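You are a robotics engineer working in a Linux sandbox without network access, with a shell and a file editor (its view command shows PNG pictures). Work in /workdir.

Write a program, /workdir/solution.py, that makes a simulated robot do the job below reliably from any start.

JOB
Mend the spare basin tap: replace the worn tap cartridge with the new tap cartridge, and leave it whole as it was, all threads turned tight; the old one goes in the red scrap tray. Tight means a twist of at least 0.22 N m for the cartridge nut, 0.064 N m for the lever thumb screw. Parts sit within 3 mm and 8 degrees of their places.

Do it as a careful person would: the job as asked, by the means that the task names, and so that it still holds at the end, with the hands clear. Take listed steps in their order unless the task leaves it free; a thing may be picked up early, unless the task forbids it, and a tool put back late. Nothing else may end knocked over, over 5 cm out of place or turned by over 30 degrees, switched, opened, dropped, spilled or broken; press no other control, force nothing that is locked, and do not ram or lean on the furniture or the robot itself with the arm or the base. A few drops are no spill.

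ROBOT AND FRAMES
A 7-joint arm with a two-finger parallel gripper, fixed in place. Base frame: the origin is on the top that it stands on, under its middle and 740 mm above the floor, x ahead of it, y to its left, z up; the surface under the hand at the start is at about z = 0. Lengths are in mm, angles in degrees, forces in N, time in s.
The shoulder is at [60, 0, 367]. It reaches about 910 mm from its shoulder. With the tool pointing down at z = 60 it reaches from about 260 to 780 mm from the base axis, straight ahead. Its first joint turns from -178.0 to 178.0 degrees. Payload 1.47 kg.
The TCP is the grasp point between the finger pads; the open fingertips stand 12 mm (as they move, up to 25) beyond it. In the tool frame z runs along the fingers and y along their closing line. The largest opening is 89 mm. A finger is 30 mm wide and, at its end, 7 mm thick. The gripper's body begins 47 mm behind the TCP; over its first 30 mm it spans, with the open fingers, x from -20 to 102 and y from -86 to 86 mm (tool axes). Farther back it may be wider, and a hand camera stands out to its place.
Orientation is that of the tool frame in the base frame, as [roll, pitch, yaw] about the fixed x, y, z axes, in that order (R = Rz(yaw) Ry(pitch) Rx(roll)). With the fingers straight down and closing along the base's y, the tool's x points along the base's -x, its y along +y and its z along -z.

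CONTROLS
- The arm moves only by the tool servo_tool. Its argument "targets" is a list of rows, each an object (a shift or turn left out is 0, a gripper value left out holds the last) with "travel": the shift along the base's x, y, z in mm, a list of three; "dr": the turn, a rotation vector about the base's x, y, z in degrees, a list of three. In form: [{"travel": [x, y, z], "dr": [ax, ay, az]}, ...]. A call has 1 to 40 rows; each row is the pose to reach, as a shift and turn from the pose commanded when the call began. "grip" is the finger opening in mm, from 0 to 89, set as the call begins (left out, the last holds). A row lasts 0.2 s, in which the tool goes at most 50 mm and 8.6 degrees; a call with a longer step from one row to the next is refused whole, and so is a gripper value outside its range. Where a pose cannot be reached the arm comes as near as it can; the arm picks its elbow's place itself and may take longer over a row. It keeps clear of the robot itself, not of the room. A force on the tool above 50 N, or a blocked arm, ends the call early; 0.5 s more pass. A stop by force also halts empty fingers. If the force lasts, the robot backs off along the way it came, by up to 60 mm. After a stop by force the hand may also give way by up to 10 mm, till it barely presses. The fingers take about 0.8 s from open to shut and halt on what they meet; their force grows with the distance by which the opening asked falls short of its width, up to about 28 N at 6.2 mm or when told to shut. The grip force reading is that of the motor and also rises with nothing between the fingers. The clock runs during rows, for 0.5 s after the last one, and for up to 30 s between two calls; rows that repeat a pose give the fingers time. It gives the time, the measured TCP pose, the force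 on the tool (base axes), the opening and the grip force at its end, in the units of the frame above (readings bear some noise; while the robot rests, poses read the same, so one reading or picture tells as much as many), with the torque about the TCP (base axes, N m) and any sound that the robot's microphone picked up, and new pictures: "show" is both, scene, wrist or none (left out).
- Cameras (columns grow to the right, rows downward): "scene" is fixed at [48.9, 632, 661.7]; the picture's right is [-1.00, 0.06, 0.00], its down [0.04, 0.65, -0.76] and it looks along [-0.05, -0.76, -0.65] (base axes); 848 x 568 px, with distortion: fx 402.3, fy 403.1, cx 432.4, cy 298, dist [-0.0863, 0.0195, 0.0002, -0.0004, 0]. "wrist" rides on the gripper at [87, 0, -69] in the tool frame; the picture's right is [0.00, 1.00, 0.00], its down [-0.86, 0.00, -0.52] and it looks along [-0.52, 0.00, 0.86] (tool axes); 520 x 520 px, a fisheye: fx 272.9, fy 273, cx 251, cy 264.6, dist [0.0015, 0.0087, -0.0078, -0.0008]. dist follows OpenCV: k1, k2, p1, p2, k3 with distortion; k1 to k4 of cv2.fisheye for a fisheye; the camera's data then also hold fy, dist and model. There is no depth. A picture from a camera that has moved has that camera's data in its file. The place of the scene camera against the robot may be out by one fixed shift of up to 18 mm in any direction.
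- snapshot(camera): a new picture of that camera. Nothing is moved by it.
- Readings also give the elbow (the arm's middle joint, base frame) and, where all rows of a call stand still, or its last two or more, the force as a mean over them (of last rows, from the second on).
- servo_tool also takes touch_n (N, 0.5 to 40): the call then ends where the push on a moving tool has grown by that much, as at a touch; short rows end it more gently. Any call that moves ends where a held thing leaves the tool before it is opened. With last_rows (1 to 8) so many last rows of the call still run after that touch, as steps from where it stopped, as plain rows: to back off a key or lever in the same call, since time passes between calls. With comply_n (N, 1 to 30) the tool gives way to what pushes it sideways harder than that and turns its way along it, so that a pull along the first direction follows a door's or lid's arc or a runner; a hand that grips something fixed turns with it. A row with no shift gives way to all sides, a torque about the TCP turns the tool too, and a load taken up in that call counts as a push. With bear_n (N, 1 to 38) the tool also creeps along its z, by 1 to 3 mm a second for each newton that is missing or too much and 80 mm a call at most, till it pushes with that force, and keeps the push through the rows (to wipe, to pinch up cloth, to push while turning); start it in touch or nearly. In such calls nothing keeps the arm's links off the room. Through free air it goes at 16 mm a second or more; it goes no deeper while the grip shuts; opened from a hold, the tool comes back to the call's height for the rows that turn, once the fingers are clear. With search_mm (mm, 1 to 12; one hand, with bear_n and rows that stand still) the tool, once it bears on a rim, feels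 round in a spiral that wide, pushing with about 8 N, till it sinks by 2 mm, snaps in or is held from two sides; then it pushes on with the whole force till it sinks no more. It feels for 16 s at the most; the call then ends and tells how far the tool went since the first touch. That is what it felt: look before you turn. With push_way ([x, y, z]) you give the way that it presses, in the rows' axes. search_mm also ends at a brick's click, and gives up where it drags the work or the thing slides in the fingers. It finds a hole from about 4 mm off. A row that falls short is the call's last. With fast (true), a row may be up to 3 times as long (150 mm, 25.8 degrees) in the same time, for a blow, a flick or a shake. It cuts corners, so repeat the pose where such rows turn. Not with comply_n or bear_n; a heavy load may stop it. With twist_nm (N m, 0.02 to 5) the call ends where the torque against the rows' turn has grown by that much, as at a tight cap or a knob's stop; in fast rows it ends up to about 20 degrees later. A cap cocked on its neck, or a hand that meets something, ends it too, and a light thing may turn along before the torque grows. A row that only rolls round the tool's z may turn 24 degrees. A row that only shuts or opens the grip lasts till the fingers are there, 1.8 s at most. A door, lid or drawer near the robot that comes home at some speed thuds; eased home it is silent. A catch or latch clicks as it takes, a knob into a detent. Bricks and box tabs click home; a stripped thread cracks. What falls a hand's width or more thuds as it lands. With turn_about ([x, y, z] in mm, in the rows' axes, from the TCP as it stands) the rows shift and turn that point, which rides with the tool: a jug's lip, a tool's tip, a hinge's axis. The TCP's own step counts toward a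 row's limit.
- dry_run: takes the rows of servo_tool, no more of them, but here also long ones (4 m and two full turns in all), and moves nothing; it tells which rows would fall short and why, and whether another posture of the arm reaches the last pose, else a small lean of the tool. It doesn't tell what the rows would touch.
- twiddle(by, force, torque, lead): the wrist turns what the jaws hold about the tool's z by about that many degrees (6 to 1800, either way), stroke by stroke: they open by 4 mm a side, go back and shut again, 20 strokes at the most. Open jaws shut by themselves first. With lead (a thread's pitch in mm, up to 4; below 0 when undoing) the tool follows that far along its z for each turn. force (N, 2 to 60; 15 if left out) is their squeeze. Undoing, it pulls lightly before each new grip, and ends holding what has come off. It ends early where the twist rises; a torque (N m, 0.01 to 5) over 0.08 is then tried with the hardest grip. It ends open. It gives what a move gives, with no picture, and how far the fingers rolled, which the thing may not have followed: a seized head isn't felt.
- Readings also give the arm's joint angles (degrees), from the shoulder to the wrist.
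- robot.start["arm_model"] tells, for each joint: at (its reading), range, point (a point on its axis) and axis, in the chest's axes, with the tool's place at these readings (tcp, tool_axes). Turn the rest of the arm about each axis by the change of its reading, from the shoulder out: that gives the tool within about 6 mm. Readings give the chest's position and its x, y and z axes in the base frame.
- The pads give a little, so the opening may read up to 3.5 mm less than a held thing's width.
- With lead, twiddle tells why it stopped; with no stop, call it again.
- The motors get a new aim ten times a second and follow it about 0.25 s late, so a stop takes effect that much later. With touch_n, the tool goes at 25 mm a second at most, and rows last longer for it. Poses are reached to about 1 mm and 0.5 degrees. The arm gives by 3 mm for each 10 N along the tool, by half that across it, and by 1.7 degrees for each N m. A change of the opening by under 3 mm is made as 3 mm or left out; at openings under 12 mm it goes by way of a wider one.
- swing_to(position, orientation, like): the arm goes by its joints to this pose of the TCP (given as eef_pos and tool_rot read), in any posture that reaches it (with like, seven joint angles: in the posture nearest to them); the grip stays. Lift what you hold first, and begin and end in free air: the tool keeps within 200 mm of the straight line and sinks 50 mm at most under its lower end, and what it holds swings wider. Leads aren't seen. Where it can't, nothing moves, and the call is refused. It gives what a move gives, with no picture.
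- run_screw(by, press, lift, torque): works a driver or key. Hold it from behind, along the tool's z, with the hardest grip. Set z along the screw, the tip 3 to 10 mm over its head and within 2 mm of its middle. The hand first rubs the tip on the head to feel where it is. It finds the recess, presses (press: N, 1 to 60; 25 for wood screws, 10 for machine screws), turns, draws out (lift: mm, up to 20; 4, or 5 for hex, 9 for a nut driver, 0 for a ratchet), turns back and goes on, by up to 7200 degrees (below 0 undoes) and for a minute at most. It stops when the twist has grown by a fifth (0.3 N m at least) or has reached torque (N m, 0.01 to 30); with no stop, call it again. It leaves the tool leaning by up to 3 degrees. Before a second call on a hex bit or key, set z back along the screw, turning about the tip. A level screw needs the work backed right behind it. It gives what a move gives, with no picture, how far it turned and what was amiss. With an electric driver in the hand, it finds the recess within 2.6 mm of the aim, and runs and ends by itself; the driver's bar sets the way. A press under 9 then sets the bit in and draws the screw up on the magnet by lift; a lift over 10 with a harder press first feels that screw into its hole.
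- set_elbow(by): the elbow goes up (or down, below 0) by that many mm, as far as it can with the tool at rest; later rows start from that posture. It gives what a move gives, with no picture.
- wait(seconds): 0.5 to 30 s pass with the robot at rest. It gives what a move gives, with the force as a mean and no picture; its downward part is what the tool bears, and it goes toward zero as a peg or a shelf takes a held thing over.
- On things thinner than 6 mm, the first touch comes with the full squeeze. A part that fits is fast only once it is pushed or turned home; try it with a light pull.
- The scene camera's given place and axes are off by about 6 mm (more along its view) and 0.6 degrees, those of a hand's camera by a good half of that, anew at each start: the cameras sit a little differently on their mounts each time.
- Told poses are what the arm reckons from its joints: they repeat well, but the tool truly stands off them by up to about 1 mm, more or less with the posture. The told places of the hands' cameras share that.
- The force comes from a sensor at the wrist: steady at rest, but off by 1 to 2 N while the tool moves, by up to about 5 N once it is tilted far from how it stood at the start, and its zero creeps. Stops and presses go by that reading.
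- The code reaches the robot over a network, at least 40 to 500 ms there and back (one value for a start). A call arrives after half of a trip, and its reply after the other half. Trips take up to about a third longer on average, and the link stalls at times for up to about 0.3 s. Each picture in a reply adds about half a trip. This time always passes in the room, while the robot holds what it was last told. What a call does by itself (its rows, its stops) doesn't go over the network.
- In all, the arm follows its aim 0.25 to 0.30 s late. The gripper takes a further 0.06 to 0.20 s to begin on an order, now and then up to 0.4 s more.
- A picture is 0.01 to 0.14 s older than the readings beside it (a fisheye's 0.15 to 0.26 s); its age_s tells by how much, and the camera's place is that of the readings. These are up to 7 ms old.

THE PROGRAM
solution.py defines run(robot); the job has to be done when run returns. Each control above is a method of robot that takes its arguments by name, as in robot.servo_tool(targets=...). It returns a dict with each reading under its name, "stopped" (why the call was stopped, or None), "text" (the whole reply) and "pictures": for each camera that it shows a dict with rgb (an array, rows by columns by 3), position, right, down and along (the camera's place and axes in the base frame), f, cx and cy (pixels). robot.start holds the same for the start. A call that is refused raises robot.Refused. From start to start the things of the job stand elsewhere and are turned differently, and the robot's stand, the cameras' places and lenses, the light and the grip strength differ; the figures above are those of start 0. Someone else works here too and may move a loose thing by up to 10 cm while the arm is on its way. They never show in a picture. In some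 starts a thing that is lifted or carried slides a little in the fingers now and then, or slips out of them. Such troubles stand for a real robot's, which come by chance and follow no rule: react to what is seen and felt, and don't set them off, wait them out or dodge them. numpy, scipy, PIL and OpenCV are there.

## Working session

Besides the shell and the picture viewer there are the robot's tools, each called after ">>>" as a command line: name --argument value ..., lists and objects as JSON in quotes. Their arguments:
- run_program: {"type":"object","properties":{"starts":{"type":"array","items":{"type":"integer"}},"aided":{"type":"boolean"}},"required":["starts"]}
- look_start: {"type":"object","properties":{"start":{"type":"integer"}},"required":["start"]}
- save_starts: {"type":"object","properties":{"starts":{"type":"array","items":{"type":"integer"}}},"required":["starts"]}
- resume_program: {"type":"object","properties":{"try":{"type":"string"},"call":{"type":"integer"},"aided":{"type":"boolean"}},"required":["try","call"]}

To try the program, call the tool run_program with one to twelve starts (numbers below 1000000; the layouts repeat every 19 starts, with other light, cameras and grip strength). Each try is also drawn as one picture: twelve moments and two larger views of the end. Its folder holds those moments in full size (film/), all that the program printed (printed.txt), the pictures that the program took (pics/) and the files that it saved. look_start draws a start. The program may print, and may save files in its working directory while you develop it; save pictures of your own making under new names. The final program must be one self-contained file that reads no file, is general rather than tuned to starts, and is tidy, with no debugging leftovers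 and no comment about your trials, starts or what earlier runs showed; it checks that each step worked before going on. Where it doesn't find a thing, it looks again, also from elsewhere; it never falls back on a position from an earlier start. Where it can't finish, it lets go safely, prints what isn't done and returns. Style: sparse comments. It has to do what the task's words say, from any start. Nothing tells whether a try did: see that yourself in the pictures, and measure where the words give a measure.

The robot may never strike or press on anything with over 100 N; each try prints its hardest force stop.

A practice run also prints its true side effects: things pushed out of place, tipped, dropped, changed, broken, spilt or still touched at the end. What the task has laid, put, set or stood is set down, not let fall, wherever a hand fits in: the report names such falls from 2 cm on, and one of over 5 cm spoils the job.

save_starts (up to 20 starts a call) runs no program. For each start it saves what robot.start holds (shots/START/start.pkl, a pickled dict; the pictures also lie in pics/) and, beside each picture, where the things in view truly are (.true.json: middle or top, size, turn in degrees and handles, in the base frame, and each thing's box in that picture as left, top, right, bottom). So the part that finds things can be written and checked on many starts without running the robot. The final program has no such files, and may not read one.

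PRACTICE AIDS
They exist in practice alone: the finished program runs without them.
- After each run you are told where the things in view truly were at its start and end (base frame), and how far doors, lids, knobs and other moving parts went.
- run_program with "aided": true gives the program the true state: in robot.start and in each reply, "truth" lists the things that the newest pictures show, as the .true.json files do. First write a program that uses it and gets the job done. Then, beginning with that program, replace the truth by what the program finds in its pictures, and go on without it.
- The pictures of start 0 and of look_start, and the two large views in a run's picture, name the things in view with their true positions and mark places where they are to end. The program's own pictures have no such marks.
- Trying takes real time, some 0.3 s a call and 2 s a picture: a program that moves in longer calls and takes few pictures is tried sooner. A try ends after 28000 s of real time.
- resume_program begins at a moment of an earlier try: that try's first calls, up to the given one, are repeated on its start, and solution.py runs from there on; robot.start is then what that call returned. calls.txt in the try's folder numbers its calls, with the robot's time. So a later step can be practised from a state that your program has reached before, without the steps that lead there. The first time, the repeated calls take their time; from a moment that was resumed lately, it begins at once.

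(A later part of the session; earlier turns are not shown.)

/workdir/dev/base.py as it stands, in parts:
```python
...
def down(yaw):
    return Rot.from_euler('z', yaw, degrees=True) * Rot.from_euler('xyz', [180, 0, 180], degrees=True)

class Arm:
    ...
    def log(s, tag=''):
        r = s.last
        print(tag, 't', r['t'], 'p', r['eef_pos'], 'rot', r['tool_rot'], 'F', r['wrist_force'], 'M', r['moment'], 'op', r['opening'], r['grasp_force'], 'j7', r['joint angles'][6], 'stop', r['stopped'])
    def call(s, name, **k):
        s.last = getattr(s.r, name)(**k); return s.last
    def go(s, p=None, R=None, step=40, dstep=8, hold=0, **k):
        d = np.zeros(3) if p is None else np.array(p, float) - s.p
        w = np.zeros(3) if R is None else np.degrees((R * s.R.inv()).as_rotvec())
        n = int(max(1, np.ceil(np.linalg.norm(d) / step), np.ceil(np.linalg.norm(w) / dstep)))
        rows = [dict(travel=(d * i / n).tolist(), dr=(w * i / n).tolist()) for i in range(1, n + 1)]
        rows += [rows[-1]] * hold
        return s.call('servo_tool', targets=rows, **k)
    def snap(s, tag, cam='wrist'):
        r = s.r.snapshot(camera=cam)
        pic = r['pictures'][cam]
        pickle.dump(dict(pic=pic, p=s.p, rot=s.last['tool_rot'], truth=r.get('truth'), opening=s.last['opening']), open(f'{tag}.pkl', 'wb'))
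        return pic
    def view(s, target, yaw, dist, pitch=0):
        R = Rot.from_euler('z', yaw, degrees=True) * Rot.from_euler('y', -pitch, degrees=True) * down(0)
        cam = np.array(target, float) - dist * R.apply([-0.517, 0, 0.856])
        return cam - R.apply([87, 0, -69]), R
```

>>> run_program --starts '[4]' --aided true

```text
start 4: the program ran to its end; ended at 18 s after 16 calls; force stops 0; side effects: none; picture: runs/003_start4/film.png
truly, at the start (base frame, mm): new tap cartridge middle [468.0, 46.0, 45.0], turned -159.0 degrees; tap dome middle [569.0, 46.0, 127.0], turned 135.0 degrees; tap lever middle [592.0, 69.0, 162.0], turned 135.0 degrees; lever thumb screw middle [569.0, 46.0, 172.0], turned 135.0 degrees; red scrap tray inside top [318.0, 247.0, 16.0], turned 135.0 degrees; red scrap tray middle [318.0, 247.0, 23.0], turned 135.0 degrees; spare basin tap middle [596.0, 73.0, 66.0], turned 135.0 degrees; tap repair board middle [580.0, 57.0, 6.0], turned 135.0 degrees; tap leaflet middle [402.0, -158.0, 133.0], turned 135.0 degrees
truly, at the end (base frame, mm): new tap cartridge middle [468.0, 46.0, 45.0], turned -159.0 degrees; tap dome middle [569.0, 46.0, 127.0], turned 135.0 degrees; tap lever middle [592.0, 69.0, 162.0], turned 135.0 degrees; lever thumb screw middle [569.0, 46.0, 172.0], turned 135.0 degrees; red scrap tray inside top [318.0, 247.0, 16.0], turned 135.0 degrees; tap leaflet middle [402.0, -158.0, 133.0], turned 135.0 degrees; spare basin tap middle [596.0, 73.0, 66.0], turned 135.0 degrees; tap repair board middle [580.0, 57.0, 6.0], turned 135.0 degrees; small orange t-shirt middle [499.0, -560.0, 32.0], its own corners (two of the hem, then the upper outer ends) [[552.0, -501.0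, 1.0], [507.0, -558.0, 1.0], [395.0, -525.0, 1.0], [592.0, -576.0, 1.0]], the middle of its top edge [424.0, -604.0, 5.0], 20% lying open
 t 2.4 p [443.6, 100.0, 379.5] rot [179.9, -0.1, 110.2] F [0.2, 0.2, 0.1] M [-0.02, 0.05, 0.01] op 88.9 0.0 j7 -87.2 stop None
 t 4.8 p [500.7, -0.4, 380.9] rot [-179.9, -0.1, 44.6] F [0.7, 0.0, -0.1] M [0.02, 0.1, 0.0] op 88.9 0.2 j7 -40.7 stop None
[493.69195435 -66.30804565 306.12145512]
 t 6.4 p [493.3, -66.2, 305.6] rot [-179.9, 10.1, 45.3] F [0.1, 0.2, -0.2] M [-0.02, 0.03, 0.01] op 88.9 0.0 j7 -46.7 stop None
[ 523.18178711 -220.63821289  280.79952224]
 t 8.3 p [523.2, -220.7, 280.8] rot [179.9, 10.3, 44.9] F [0.6, 0.3, -0.1] M [-0.02, 0.1, -0.01] op 88.9 0.1 j7 -71.6 stop None
[ 431.27178711 -128.72821289  280.79952224]
 t 10.2 p [431.1, -128.4, 281.3] rot [179.9, 10.0, 45.0] F [0.5, -0.3, -0.1] M [0.05, 0.08, -0.01] op 88.9 0.0 j7 -48.2 stop None
[339.36178711 -36.81821289 280.79952224]
 t 12.1 p [339.5, -37.2, 279.9] rot [-179.8, 9.7, 45.0] F [0.3, -0.2, 0.1] M [0.05, 0.06, -0.01] op 88.9 0.2 j7 -29.8 stop None
[367.99528711  -8.18471289 190.79952224]
 t 13.8 p [367.9, -8.3, 191.6] rot [179.9, 10.2, 45.0] F [0.2, 0.1, 0.0] M [0.0, 0.03, 0.0] op 88.9 0.0 j7 -28.1 stop None
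[ 459.90528711 -100.09471289  190.79952224]
 t 15.7 p [459.6, -99.6, 190.5] rot [179.9, 9.9, 45.0] F [0.2, 0.1, 0.3] M [0.0, 0.03, 0.0] op 88.9 0.0 j7 -51.8 stop None
[ 551.81528711 -192.00471289  190.79952224]
 t 17.6 p [552.1, -192.0, 190.9] rot [-179.8, 10.0, 45.2] F [0.1, -0.1, 0.1] M [0.03, 0.04, 0.0] op 88.9 0.1 j7 -70.5 stop None
t: 17.6
eef_pos: [552.1, -192.0, 190.9]
tool_rot: [-179.8, 10.0, 45.2]
wrist_force: [0.1, -0.1, 0.1]
mean force: [0.49, -0.36, 0.15]
moment: [0.03, 0.04, 0.0]
opening: 88.9
grasp_force: 0.1
joint angles: [14.5, 28.8, -36.5, 108.4, 9.7, 52.8, -70.5]
elbow: [240.0, 14.0, 604.1]
joints allow a turn about the tool's z of: [280.0, -120.0]
chest position: [0.1, 0.0, 367.1]
chest axes: [[1.0, 0.0, 0.0], [0.0, 1.0, 0.0], [0.0, 0.0, 1.0]]
```

```bash
cd /workdir; ls -R runs/003_start4; cat runs/003_start4/calls.txt | head -30; cat > dev/mont.py <<'EOF'
import sys,pickle,cv2,numpy as np
def load(f): return pickle.load(open(f,'rb'))
def mont(ims,cols,out,scale=1):
    ims=[cv2.resize(i,None,fx=scale,fy=scale,interpolation=cv2.INTER_CUBIC) for i in ims]
    while len(ims)%cols: ims.append(ims[0]*0)
    cv2.imwrite(out,np.vstack([np.hstack(ims[i:i+cols]) for i in range(0,len(ims),cols)])[...,::-1])
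if __name__=='__main__':
    out,cols,sc=sys.argv[1],int(sys.argv[2]),float(sys.argv[3])
    mont([load(f)['pic']['rgb'] if f.endswith('pkl') else cv2.imread(f)[...,::-1] for f in sys.argv[4:]],cols,out,sc)
EOF
python3 - <<'EOF'
import sys; sys.path.insert(0,'dev')
from mont import *
import glob
fs=sorted(glob.glob('runs/003_start4/**/l*.pkl',recursive=True));print(fs)
ims=[load(f)['pic']['rgb'][::-1,::-1] for f in fs]
mont(ims[1:],3,'/tmp/a.png',1.25); mont(ims[:1],1,'/tmp/b.png',2.5)
EOF
```

```text
runs/003_start4:
calls.txt
film
film.png
l0.pkl
l1.pkl
l2.pkl
l3.pkl
l4.pkl
l5.pkl
l6.pkl
pics
printed.txt
solution.py

runs/003_start4/film:
00_0s.png
01_0s.png
02_6s.png
03_6s.png
04_6s.png
05_12s.png
06_12s.png
07_18s.png
08_18s.png
09_18s.png
10_18s.png
11_18s.png

runs/003_start4/pics:
000_scene.json
000_scene.png
000_wrist.json
000_wrist.png
005_wrist.json
005_wrist.png
007_wrist.json
007_wrist.png
009_wrist.json
009_wrist.png
012_wrist.json
012_wrist.png
014_wrist.json
014_wrist.png
016_wrist.json
016_wrist.png
019_wrist.json
019_wrist.png
1 2.4 s servo_tool
2 4.8 s servo_tool
3 6.4 s servo_tool
4 6.4 s snapshot
5 8.3 s servo_tool
6 8.3 s snapshot
7 10.2 s servo_tool
8 10.2 s snapshot
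9 12.1 s servo_tool
10 12.1 s snapshot
11 13.8 s servo_tool
12 13.8 s snapshot
13 15.7 s servo_tool
14 15.7 s snapshot
15 17.6 s servo_tool
16 17.6 s snapshot
['runs/003_start4/l0.pkl', 'runs/003_start4/l1.pkl', 'runs/003_start4/l2.pkl', 'runs/003_start4/l3.pkl', 'runs/003_start4/l4.pkl', 'runs/003_start4/l5.pkl', 'runs/003_start4/l6.pkl']
```

View /tmp/a.png

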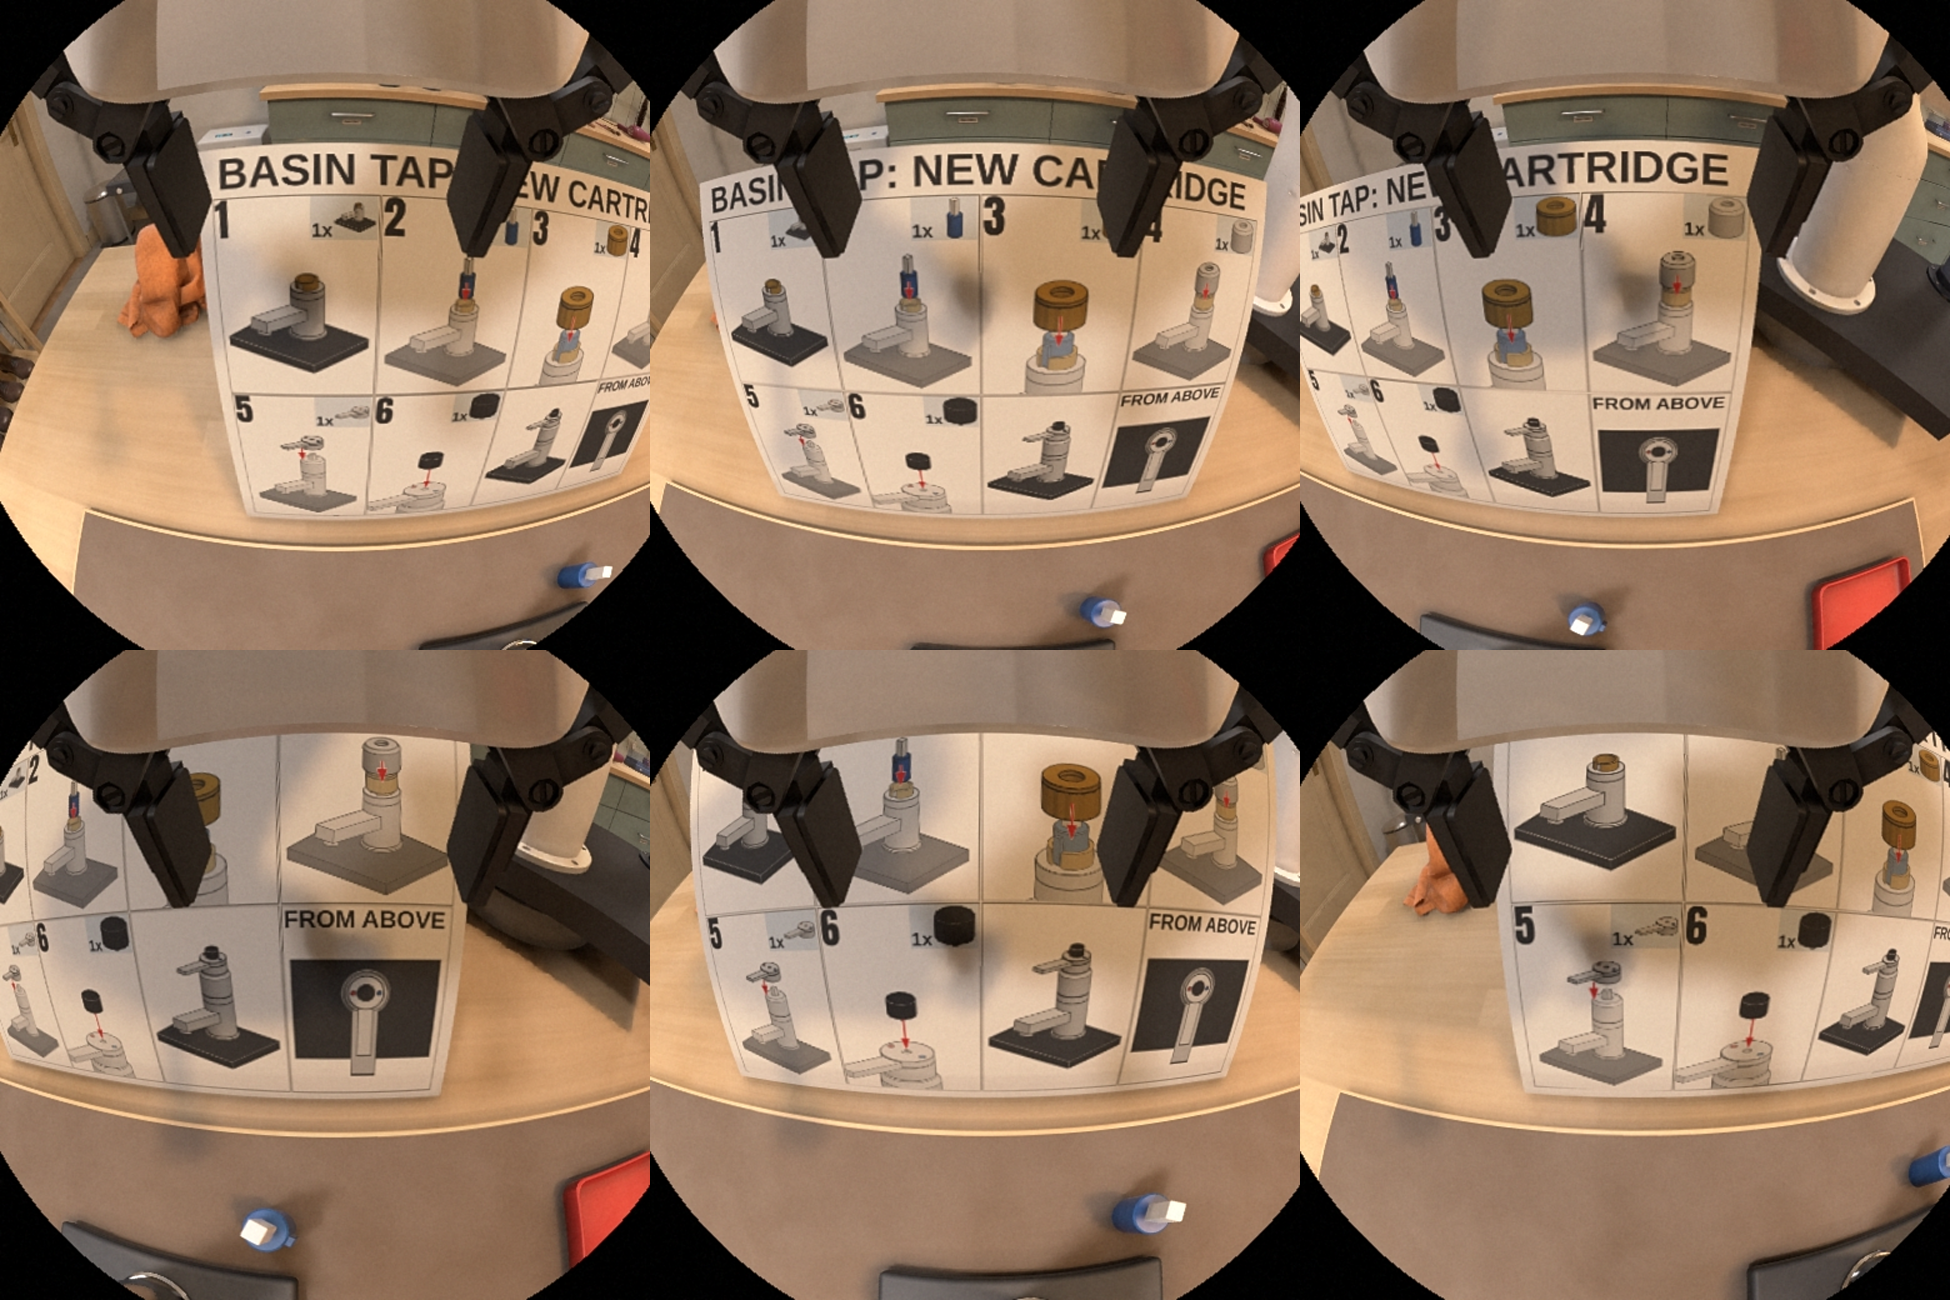

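```bash
cd /workdir; cat > dev/e2.py <<'EOF'
def run(robot):
    a = Arm(robot)
    T = np.array([569,46,0.]); C=np.array([468,46,0.])
    a.go([500,46,330]); 
    k=0
    for yaw,pitch,z,d in [(0,0,165,150),(-45,0,165,150),(-90,0,165,150),(-135,0,165,150),(-45,20,150,170),(-45,-20,170,170)]:
        p,R=a.view(T+[0,0,z],yaw,d,pitch); a.go(p,R,hold=2); a.log(); k+=1; a.snap(f't{k}')
    a.go([500,46,300],down(-45))
    for yaw in (-45,0,-90):
        p,R=a.view(C+[0,0,50],yaw,180,0); a.go(p+[0,0,100],R);a.go(p,R,hold=2); a.log(); k+=1; a.snap(f't{k}'); a.go(p+[0,0,100],R)
    a.go([500,46,300],down(-45))
    a.go(T+[0,0,230],down(-45),grip=45,hold=2)
    a.go(T+[0,0,200],down(-45),hold=2); a.log(); a.snap('u0')
    print(a.last['text'])
EOF
cat dev/base.py dev/e2.py > solution.py;  python3 -c "
exec(open('dev/base.py').read())
class R: start={}
a=Arm(R())
T = np.array([569,46,0.]); C=np.array([468,46,0.])
for yaw,pitch,z,d in [(0,0,165,150),(-45,0,165,150),(-90,0,165,150),(-135,0,165,150),(-45,20,150,170),(-45,-20,170,170)]:
    print(a.view(T+[0,0,z],yaw,d,pitch)[0])
for yaw in (-45,0,-90): print(a.view(C+[0,0,50],yaw,180,0)[0])
"
```

```text
[578.45  46.   224.4 ]
[575.68215908  39.31784092 224.4       ]
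[569.    36.55 224.4 ]
[562.31784092  39.31784092 224.4       ]
[549.90266667  65.09733333 221.60088141]
[586.91458915  28.08541085 242.20967727]
[463.71493291  50.28506709 135.08      ]
[461.94  46.   135.08]
[468.    52.06 135.08]
```

```bash
cd /workdir; sed -i 's/for yaw in (-45,0,-90):/for yaw in (-45,0):/' dev/e2.py; cat dev/base.py dev/e2.py > solution.py
```

```text
(no output)
```

>>> run_program --starts '[4]' --aided true

```text
start 4: the program ran to its end; ended at 31 s after 26 calls; force stops 0; side effects: none; picture: runs/004_start4/film.png
truly, at the start (base frame, mm): new tap cartridge middle [468.0, 46.0, 45.0], turned -159.0 degrees; tap dome middle [569.0, 46.0, 127.0], turned 135.0 degrees; tap lever middle [592.0, 69.0, 162.0], turned 135.0 degrees; lever thumb screw middle [569.0, 46.0, 172.0], turned 135.0 degrees; red scrap tray inside top [318.0, 247.0, 16.0], turned 135.0 degrees; red scrap tray middle [318.0, 247.0, 23.0], turned 135.0 degrees; spare basin tap middle [596.0, 73.0, 66.0], turned 135.0 degrees; tap repair board middle [580.0, 57.0, 6.0], turned 135.0 degrees; tap leaflet middle [402.0, -158.0, 133.0], turned 135.0 degrees
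truly, at the end (base frame, mm): new tap cartridge middle [468.0, 46.0, 45.0], turned -159.0 degrees; tap dome middle [569.0, 46.0, 127.0], turned 135.0 degrees; tap lever middle [592.0, 69.0, 162.0], turned 135.0 degrees; lever thumb screw middle [569.0, 46.0, 172.0], turned 135.0 degrees; red scrap tray inside top [318.0, 247.0, 16.0], turned 135.0 degrees; spare basin tap middle [596.0, 73.0, 66.0], turned 135.0 degrees; tap repair board middle [580.0, 57.0, 6.0], turned 135.0 degrees; tap leaflet middle [402.0, -158.0, 133.0], turned 135.0 degrees; red scrap tray middle [318.0, 247.0, 23.0], turned 135.0 degrees
 t 3.4 p [578.2, 46.6, 224.8] rot [-180.0, 0.0, 180.0] F [0.1, 0.4, 0.2] M [-0.05, 0.02, 0.0] op 88.9 0.1 j7 -175.4 stop None
 t 5.7 p [575.8, 39.3, 224.6] rot [-180.0, 0.0, 135.0] F [0.2, 0.0, -0.2] M [0.0, 0.05, 0.01] op 88.9 0.1 j7 -132.4 stop None
 t 8.0 p [568.6, 36.2, 224.2] rot [-180.0, 0.0, 90.0] F [0.3, -0.1, 0.2] M [0.01, 0.06, 0.0] op 88.9 0.0 j7 -88.7 stop None
 t 10.3 p [562.9, 39.2, 224.9] rot [-179.9, 0.2, 44.9] F [0.2, -0.3, -0.1] M [0.06, 0.03, 0.01] op 88.9 0.0 j7 -44.2 stop None
 t 13.8 p [549.2, 64.8, 221.4] rot [180.0, 19.9, 135.2] F [0.2, 0.1, 0.0] M [-0.01, 0.03, -0.01] op 88.9 0.1 j7 -100.7 stop None
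 t 15.9 p [587.5, 28.8, 242.3] rot [-179.9, -20.1, 134.9] F [0.1, 0.3, 0.0] M [-0.04, 0.03, 0.02] op 88.9 0.1 j7 -145.5 stop None
 t 19.9 p [463.7, 49.8, 134.9] rot [179.9, -0.2, 135.2] F [0.2, 0.0, -0.1] M [0.01, 0.04, 0.0] op 88.9 0.0 j7 -130.3 stop None
 t 24.6 p [461.9, 46.4, 134.2] rot [-179.8, -0.1, -179.8] F [0.3, 0.0, 0.0] M [0.01, 0.05, 0.01] op 88.9 0.1 j7 -175.3 stop None
 t 30.5 p [568.4, 46.5, 199.9] rot [179.9, -0.1, 135.2] F [0.3, -0.2, 0.2] M [0.03, 0.04, 0.0] op 45.2 0.2 j7 -131.9 stop None
t: 30.5
eef_pos: [568.4, 46.5, 199.9]
tool_rot: [179.9, -0.1, 135.2]
wrist_force: [0.3, -0.2, 0.2]
mean force: [0.47, 0.01, -0.29]
moment: [0.03, 0.04, 0.0]
opening: 45.2
grasp_force: 0.2
joint angles: [10.8, 17.1, -5.9, 117.5, 2.6, 45.5, -131.9]
elbow: [194.9, 19.9, 631.9]
joints allow a turn about the tool's z of: [340.0, -50.0]
chest position: [0.1, 0.0, 367.1]
chest axes: [[1.0, 0.0, 0.0], [0.0, 1.0, 0.0], [0.0, 0.0, 1.0]]
```

```bash
cd /workdir; python3 dev/mont.py /tmp/a.png 3 1.25 runs/004_start4/t?.pkl runs/004_start4/u0.pkl
```

```text
(no output)
```

View /tmp/a.png

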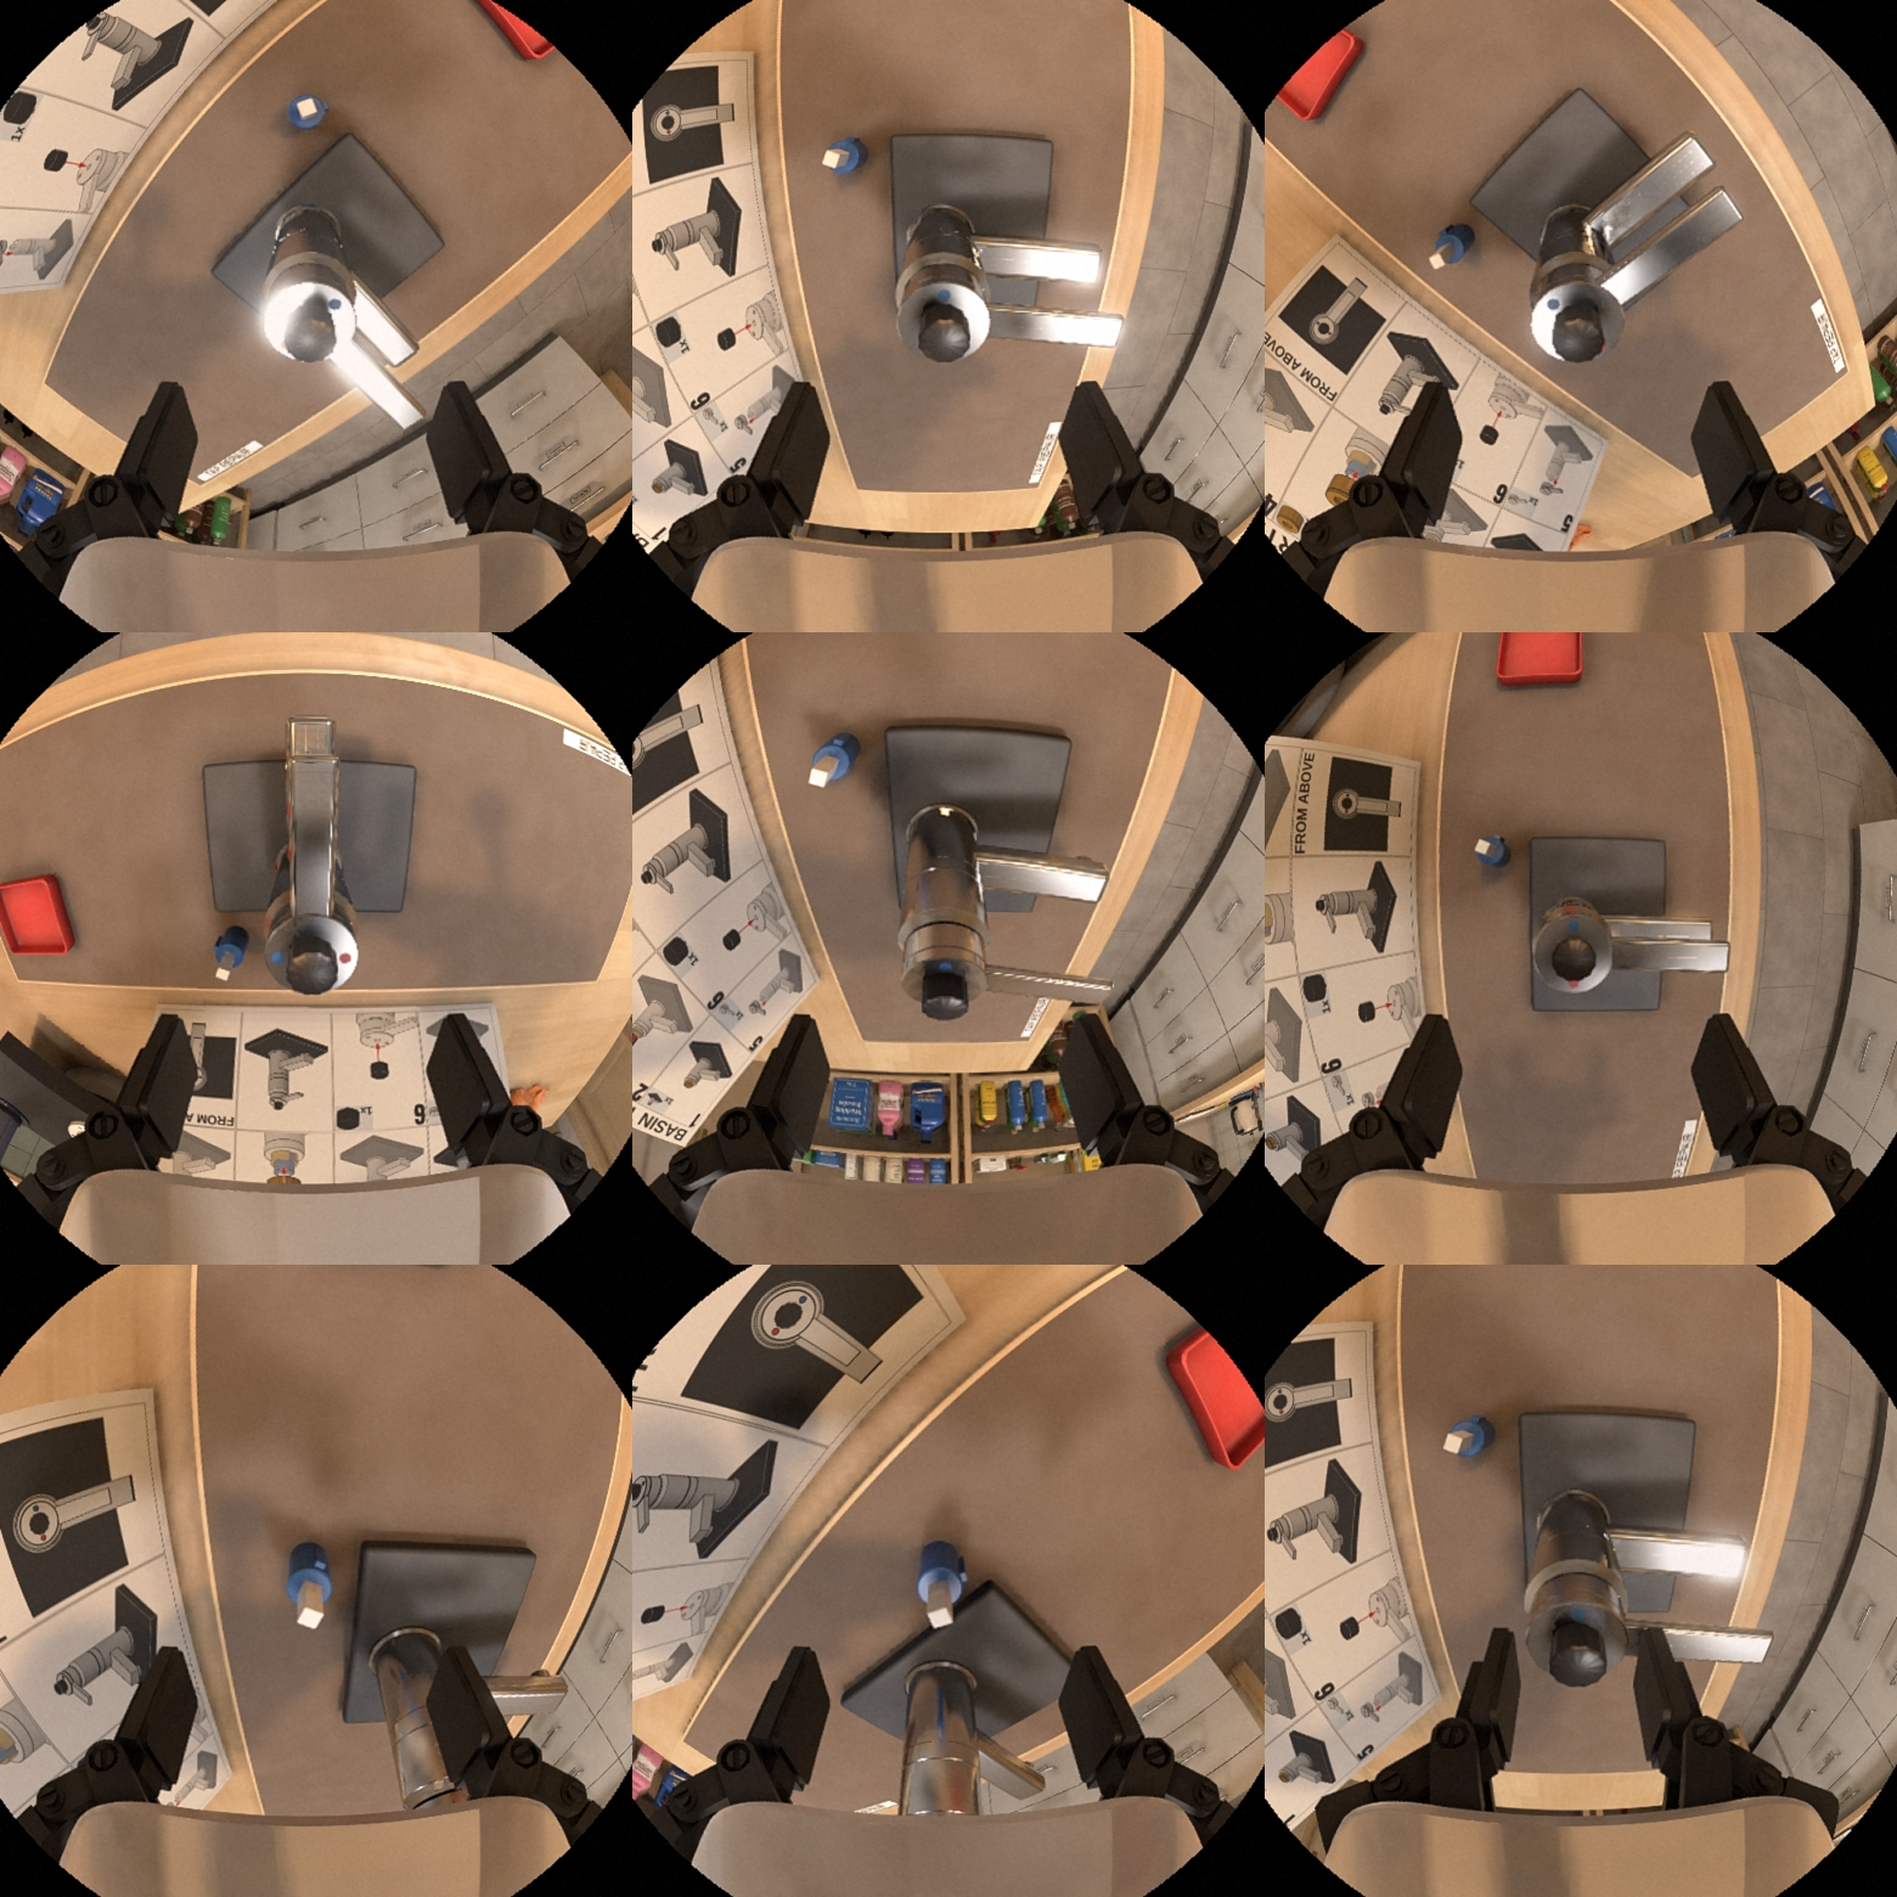

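```bash
cd /workdir; cat > dev/e3.py <<'EOF'
def run(robot):
    a = Arm(robot)
    T = np.array([569,46,0.]); u=np.array([.707,-.707,0]); n=np.array([.707,.707,0])
    a.go([500,46,330],down(-45))
    P=T+u*170
    a.go(P+[0,0,300]); a.go(P+[0,0,50],hold=1)
    for g in (89,70,55,45,35,22,12,0):
        a.go(P+[0,0,48],grip=g,hold=5)
        a.go(P+[0,0,18],step=2,touch_n=3); a.log(f'g{g}')
        a.call('wait',seconds=.5); a.log('   ')
    print(a.last['text'])
    a.go(P+[0,0,260]); a.go(T+[0,0,260],hold=1)
    a.go(T+[0,0,215],hold=1)
    a.go(T+[0,0,195],step=2,touch_n=3); a.log('screw top');a.call('wait',seconds=.5); a.log('   ')
    a.go(T+[0,0,215],grip=30,hold=5)
    a.go(T+[0,0,180],step=2,touch_n=3); a.log('hub top');a.call('wait',seconds=.5); a.log('   ')
    a.snap('a')
    a.go(a.p+[0,0,2.5],hold=1); a.log()
    a.go(grip=0,hold=5); a.log('grip'); print(a.last['text'])
    a.call('twiddle',by=-360,force=20,lead=-1.0); a.log('tw'); print(a.last['text'])
    a.snap('b')
EOF
cat dev/base.py dev/e3.py > solution.py
```

```text
(no output)
```

>>> run_program --starts '[4]' --aided true

```text
start 4: the program ran to its end; ended at 99 s after 40 calls; force stops 0; side effects: none; picture: runs/005_start4/film.png
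truly, at the start (base frame, mm): new tap cartridge middle [468.0, 46.0, 45.0], turned -159.0 degrees; tap dome middle [569.0, 46.0, 127.0], turned 135.0 degrees; tap lever middle [592.0, 69.0, 162.0], turned 135.0 degrees; lever thumb screw middle [569.0, 46.0, 172.0], turned 135.0 degrees; red scrap tray inside top [318.0, 247.0, 16.0], turned 135.0 degrees; red scrap tray middle [318.0, 247.0, 23.0], turned 135.0 degrees; spare basin tap middle [596.0, 73.0, 66.0], turned 135.0 degrees; tap repair board middle [580.0, 57.0, 6.0], turned 135.0 degrees; tap leaflet middle [402.0, -158.0, 133.0], turned 135.0 degrees
truly, at the end (base frame, mm): new tap cartridge middle [468.0, 46.0, 45.0], turned -159.0 degrees; tap dome middle [569.0, 46.0, 127.0], turned 135.0 degrees; tap lever middle [592.0, 69.0, 162.0], turned 135.0 degrees; lever thumb screw middle [569.0, 46.0, 173.0], turned 135.0 degrees; red scrap tray inside top [318.0, 247.0, 16.0], turned 135.0 degrees; spare basin tap middle [596.0, 73.0, 66.0], turned 135.0 degrees; tap repair board middle [580.0, 57.0, 6.0], turned 135.0 degrees; tap leaflet middle [402.0, -158.0, 133.0], turned 135.0 degrees; red scrap tray middle [318.0, 247.0, 23.0], turned 135.0 degrees
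1, 135.1] F [0.1, 0.0, 0.3] M [0.04, 0.01, 0.0] op 0.0 22.8 j7 -160.2 stop None
t: 48.4
eef_pos: [689.1, -74.5, 36.3]
tool_rot: [179.9, 0.1, 135.1]
wrist_force: [0.1, 0.0, 0.3]
mean force: [0.19, -0.06, 0.33]
moment: [0.04, 0.01, 0.0]
opening: 0.0
grasp_force: 22.8
joint angles: [14.0, 60.6, -27.8, 81.0, 33.9, 46.8, -160.2]
elbow: [335.9, 44.1, 470.9]
chest position: [0.1, 0.0, 367.1]
chest axes: [[1.0, 0.0, 0.0], [0.0, 1.0, 0.0], [0.0, 0.0, 1.0]]
screw top t 55.2 p [569.3, 46.3, 206.0] rot [180.0, 0.0, 135.1] F [-0.5, 0.1, 0.7] M [0.0, 0.02, 0.0] op 0.0 22.9 j7 -142.0 stop stopped in row 7: the force on the tool changed by as much as was asked; the commanded pose now lies on the row's line, as far along as the tool got
    t 56.3 p [569.4, 46.3, 206.0] rot [179.9, 0.1, 135.1] F [-0.3, -0.1, 0.4] M [0.0, 0.01, 0.0] op 0.0 23.0 j7 -142.0 stop None
hub top t 61.4 p [569.1, 46.2, 192.6] rot [180.0, 0.0, 135.1] F [-0.1, 0.0, 0.6] M [-0.01, 0.05, 0.0] op 29.9 0.5 j7 -142.7 stop stopped in row 14: the force on the tool changed by as much as was asked; the commanded pose now lies on the row's line, as far along as the tool got
    t 62.4 p [569.1, 46.2, 192.6] rot [179.9, 0.0, 135.1] F [0.1, 0.1, 0.5] M [-0.01, 0.06, 0.0] op 29.9 0.4 j7 -142.7 stop None
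 t 63.5 p [569.2, 46.0, 194.8] rot [179.9, 0.1, 135.1] F [0.2, -0.1, 0.0] M [0.02, 0.05, 0.0] op 29.9 0.1 j7 -142.5 stop None
grip t 65.8 p [569.0, 45.8, 194.7] rot [180.0, 0.1, 135.1] F [-0.8, -0.7, 0.0] M [-0.03, 0.04, 0.0] op 22.1 28.2 j7 -142.5 stop None
t: 65.8
eef_pos: [569.0, 45.8, 194.7]
tool_rot: [180.0, 0.1, 135.1]
wrist_force: [-0.8, -0.7, 0.0]
mean force: [-0.48, -0.41, 0.08]
moment: [-0.03, 0.04, 0.0]
opening: 22.1
grasp_force: 28.2
joint angles: [40.1, 21.8, -37.0, 117.1, 17.9, 46.5, -142.5]
elbow: [194.0, 70.9, 623.1]
joints allow a turn about the tool's z of: [350.0, -40.0]
chest position: [0.1, 0.0, 367.1]
chest axes: [[1.0, 0.0, 0.0], [0.0, 1.0, 0.0], [0.0, 0.0, 1.0]]
tw t 99.0 p [569.0, 46.2, 195.7] rot [-179.9, 0.0, 134.8] F [0.2, 0.3, 0.0] M [-0.03, 0.04, 0.01] op 32.8 0.1 j7 -133.8 stop None
t: 99.0
eef_pos: [569.0, 46.2, 195.7]
tool_rot: [-179.9, 0.0, 134.8]
wrist_force: [0.2, 0.3, 0.0]
mean force: [0.15, 0.23, 0.03]
moment: [-0.03, 0.04, 0.01]
opening: 32.8
grasp_force: 0.1
joint angles: [18.5, 18.1, -14.0, 117.4, 5.9, 45.2, -133.8]
elbow: [195.9, 32.0, 629.9]
chest position: [0.1, 0.0, 367.1]
chest axes: [[1.0, 0.0, 0.0], [0.0, 1.0, 0.0], [0.0, 0.0, 1.0]]
fingers rolled: -360.0
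strokes: 3
```

```bash
cd /workdir; grep -E "^(g[0-9]|    t)" runs/005_start4/printed.txt | cut -c1-150; cat runs/005_start4/calls.txt | tail -8; python3 -c "
import pickle
print(pickle.load(open('runs/005_start4/b.pkl','rb'))['truth'])"
```

```text
g89 t 11.2 p [689.6, -73.7, 24.4] rot [180.0, 0.1, 135.1] F [0.3, -0.2, 0.6] M [0.02, 0.05, 0.02] op 88.9 0.3 j7 -162.2 stop stopped in row 15: the fo
    t 12.2 p [689.5, -73.6, 24.5] rot [180.0, 0.1, 135.1] F [0.1, 0.0, 0.5] M [0.01, 0.03, 0.01] op 88.9 0.7 j7 -162.2 stop None
g70 t 16.8 p [688.9, -74.9, 30.8] rot [180.0, 0.0, 135.1] F [0.3, 0.0, 1.0] M [0.02, 0.03, 0.0] op 69.9 0.1 j7 -161.9 stop stopped in row 11: the forc
    t 17.8 p [688.9, -74.9, 30.8] rot [180.0, 0.0, 135.1] F [0.3, 0.1, 0.9] M [0.03, 0.04, -0.01] op 69.9 0.2 j7 -161.9 stop None
g55 t 22.2 p [689.6, -74.4, 34.0] rot [180.0, 0.0, 135.1] F [0.2, 0.0, 0.4] M [0.01, 0.07, 0.0] op 54.9 0.3 j7 -161.4 stop stopped in row 10: the forc
    t 23.2 p [689.6, -74.5, 34.0] rot [180.0, 0.0, 135.1] F [0.1, -0.1, 0.3] M [0.02, 0.08, 0.0] op 54.9 0.1 j7 -161.4 stop None
g45 t 27.3 p [689.0, -73.8, 35.7] rot [180.0, 0.0, 135.1] F [0.3, 0.0, 0.6] M [-0.01, 0.04, 0.01] op 45.2 0.2 j7 -161.1 stop stopped in row 9: the for
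    t 28.4 p [688.9, -73.8, 35.7] rot [180.0, 0.0, 135.1] F [0.2, 0.1, 0.4] M [-0.01, 0.03, 0.01] op 44.7 0.1 j7 -161.1 stop None
g35 t 32.3 p [689.4, -73.8, 36.8] rot [180.0, 0.0, 135.1] F [0.1, -0.2, 0.9] M [0.02, 0.04, 0.01] op 34.8 0.0 j7 -160.8 stop stopped in row 8: the for
    t 33.3 p [689.4, -73.8, 36.8] rot [180.0, 0.0, 135.1] F [0.1, 0.0, 0.6] M [0.02, 0.05, 0.0] op 34.8 0.1 j7 -160.8 stop None
g22 t 37.2 p [689.7, -74.5, 37.2] rot [180.0, 0.0, 135.1] F [0.1, 0.0, 0.9] M [0.02, 0.1, -0.01] op 21.6 0.4 j7 -160.7 stop stopped in row 8: the forc
    t 38.5 p [689.8, -74.5, 37.2] rot [179.9, 0.1, 135.1] F [0.3, -0.2, 0.5] M [0.05, 0.1, 0.0] op 21.6 0.1 j7 -160.7 stop None
g12 t 42.3 p [689.2, -74.5, 37.4] rot [180.0, 0.0, 135.1] F [0.2, 0.0, 0.4] M [0.05, 0.09, 0.0] op 11.7 0.0 j7 -160.4 stop stopped in row 8: the force
    t 43.4 p [689.2, -74.5, 37.4] rot [179.9, 0.1, 135.1] F [0.3, -0.2, 0.0] M [0.05, 0.08, 0.0] op 11.7 0.1 j7 -160.5 stop None
g0 t 47.3 p [689.2, -74.4, 36.3] rot [179.9, 0.0, 135.1] F [0.2, -0.2, 0.5] M [0.06, 0.02, 0.01] op 0.0 22.7 j7 -160.2 stop stopped in row 8: the forc
    t 48.4 p [689.1, -74.5, 36.3] rot [179.9, 0.1, 135.1] F [0.1, 0.0, 0.3] M [0.04, 0.01, 0.0] op 0.0 22.8 j7 -160.2 stop None
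    t 56.3 p [569.4, 46.3, 206.0] rot [179.9, 0.1, 135.1] F [-0.3, -0.1, 0.4] M [0.0, 0.01, 0.0] op 0.0 23.0 j7 -142.0 stop None
    t 62.4 p [569.1, 46.2, 192.6] rot [179.9, 0.0, 135.1] F [0.1, 0.1, 0.5] M [-0.01, 0.06, 0.0] op 29.9 0.4 j7 -142.7 stop None
33 58.1 s servo_tool
34 61.4 s servo_tool
35 62.4 s wait
36 62.5 s snapshot
37 63.5 s servo_tool
38 65.8 s servo_tool
39 99.0 s twiddle
40 99.0 s snapshot
[{'name': 'new tap cartridge', 'centre': [468.0, 46.0, 45.0], 'size': [25.0, 28.0, 65.0], 'yaw': -159.0, 'tilt': 0, 'foot_top_z': [12.0, 77.0]}, {'name': 'tap dome', 'centre': [569.0, 46.0, 127.0], 'size': [49.0, 48.0, 39.0], 'yaw': 135.0, 'tilt': 0, 'foot_top_z': [107.0, 146.0]}, {'name': 'tap lever', 'centre': [592.0, 69.0, 162.0], 'size': [42.0, 105.0, 30.0], 'yaw': 135.0, 'tilt': 0, 'foot_top_z': [147.0, 176.0]}, {'name': 'lever thumb screw', 'centre': [569.0, 46.0, 173.0], 'size': [22.0, 22.0, 20.0], 'yaw': 135.0, 'tilt': 0, 'foot_top_z': [163.0, 183.0]}, {'name': 'red scrap tray inside', 'top': [318.0, 247.0, 16.0], 'size': [100.0, 80.0], 'yaw': 135.0}, {'name': 'spare basin tap', 'centre': [596.0, 73.0, 66.0], 'size': [170.0, 156.0, 107.0], 'yaw': 135.0, 'tilt': 0, 'foot_top_z': [12.0, 119.0]}, {'name': 'tap repair board', 'centre': [580.0, 57.0, 6.0], 'size': [840.0, 310.0, 12.0], 'yaw': 135.0, 'tilt': 0, 'foot_top_z': [0.0, 12.0]}, {'name': 'tap leaflet', 'centre': [402.0, -158.0, 133.0], 'size': [420.0, 193.0, 265.0], 'yaw': 135.0, 'tilt': 0, 'foot_top_z': [0.0, 265.0]}, {'name': 'red scrap tray', 'centre': [318.0, 247.0, 23.0], 'size': [110.0, 90.0, 22.0], 'yaw': 135.0, 'tilt': 0, 'foot_top_z': [12.0, 34.0]}]
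```

```bash
cd /workdir; cat > dev/e4.py <<'EOF'
def short(r):
    return [l for l in r['text'].split('\n') if not l.startswith(('chest','elbow','joint angles','t:','eef','tool_rot','wrist_f','moment','opening','grasp_f'))]
def tr(d):
    return {t['name']:(t.get('centre'),t.get('size'),t.get('yaw'),t.get('tilt'),t.get('foot_top_z')) for t in d if not any(w in t['name'] for w in ('tray','board','leaflet','spare','shirt'))}
def run(robot):
    a = Arm(robot)
    for i in range(4):
        a.call('twiddle',by=-1080,force=20,lead=-1.0); a.log('tw'); print(short(a.last), list(a.last.keys()))
        r=robot.snapshot(camera='wrist'); print(tr(r['truth']))
        if a.last['grasp_force']>3: break
    a.snap('a')
    a.go(a.p+[0,0,30],step=5,hold=1); a.log(); a.snap('b')
EOF
cat dev/base.py dev/e4.py > solution.py
```

```text
(no output)
```

>>> resume_program --try "005_start4" --call 39 --aided true

```text
start 4: the program ran to its end; ended at 157 s after 5 calls; force stops 0; side effects: wt screw is still touched; picture: runs/006_start4/film.png
truly, at the start (base frame, mm): new tap cartridge middle [468.0, 46.0, 45.0], turned -159.0 degrees; tap dome middle [569.0, 46.0, 127.0], turned 135.0 degrees; tap lever middle [592.0, 69.0, 162.0], turned 135.0 degrees; lever thumb screw middle [569.0, 46.0, 172.0], turned 135.0 degrees; red scrap tray inside top [318.0, 247.0, 16.0], turned 135.0 degrees; red scrap tray middle [318.0, 247.0, 23.0], turned 135.0 degrees; spare basin tap middle [596.0, 73.0, 66.0], turned 135.0 degrees; tap repair board middle [580.0, 57.0, 6.0], turned 135.0 degrees; tap leaflet middle [402.0, -158.0, 133.0], turned 135.0 degrees
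truly, at the end (base frame, mm): new tap cartridge middle [468.0, 46.0, 45.0], turned -159.0 degrees; tap dome middle [569.0, 46.0, 127.0], turned 135.0 degrees; tap lever middle [592.0, 69.0, 162.0], turned 135.0 degrees; lever thumb screw middle [569.0, 46.0, 210.0], turned 166.0 degrees; red scrap tray inside top [318.0, 248.0, 16.0], turned 135.0 degrees; spare basin tap middle [596.0, 73.0, 66.0], turned 135.0 degrees; tap repair board middle [580.0, 57.0, 6.0], turned 135.0 degrees; tap leaflet middle [402.0, -158.0, 133.0], turned 135.0 degrees; red scrap tray middle [318.0, 248.0, 23.0], turned 135.0 degrees
tw t 154.4 p [569.2, 45.3, 202.4] rot [179.7, 0.3, 164.8] F [-0.1, -0.1, -0.2] M [0.02, -0.01, 0.0] op 22.1 28.3 j7 -156.0 stop it has come off its thread and is still held
['fingers rolled: -750.0', 'strokes: 5', 'stopped: it has come off its thread and is still held'] ['stopped', 'text', 't', 'eef_pos', 'tool_rot', 'wrist_force', 'moment', 'opening', 'grasp_force', 'joint angles', 'elbow', 'chest position', 'chest axes', 'fingers rolled', 'strokes', 'truth', 'pictures']
{'new tap cartridge': ([468.0, 46.0, 45.0], [25.0, 28.0, 65.0], -159.0, 0, [12.0, 77.0]), 'tap dome': ([569.0, 46.0, 127.0], [49.0, 48.0, 39.0], 135.0, 0, [107.0, 146.0]), 'tap lever': ([592.0, 69.0, 162.0], [42.0, 105.0, 30.0], 135.0, 0, [147.0, 176.0]), 'lever thumb screw': ([569.0, 46.0, 180.0], [22.0, 22.0, 20.0], 166.0, 0, [170.0, 190.0])}
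 t 156.7 p [569.2, 45.8, 232.6] rot [179.7, 0.3, 164.8] F [0.0, 0.1, -0.4] M [-0.01, 0.0, 0.0] op 22.1 28.2 j7 -156.7 stop None
```

```bash
cd /workdir; python3 dev/mont.py /tmp/a.png 2 1.5 runs/006_start4/a.pkl runs/006_start4/b.pkl; cat runs/006_start4/calls.txt | tail -6
```

```text
39 99.0 s twiddle
40 154.4 s twiddle
41 154.5 s snapshot
42 154.6 s snapshot
43 156.7 s servo_tool
44 156.7 s snapshot
```

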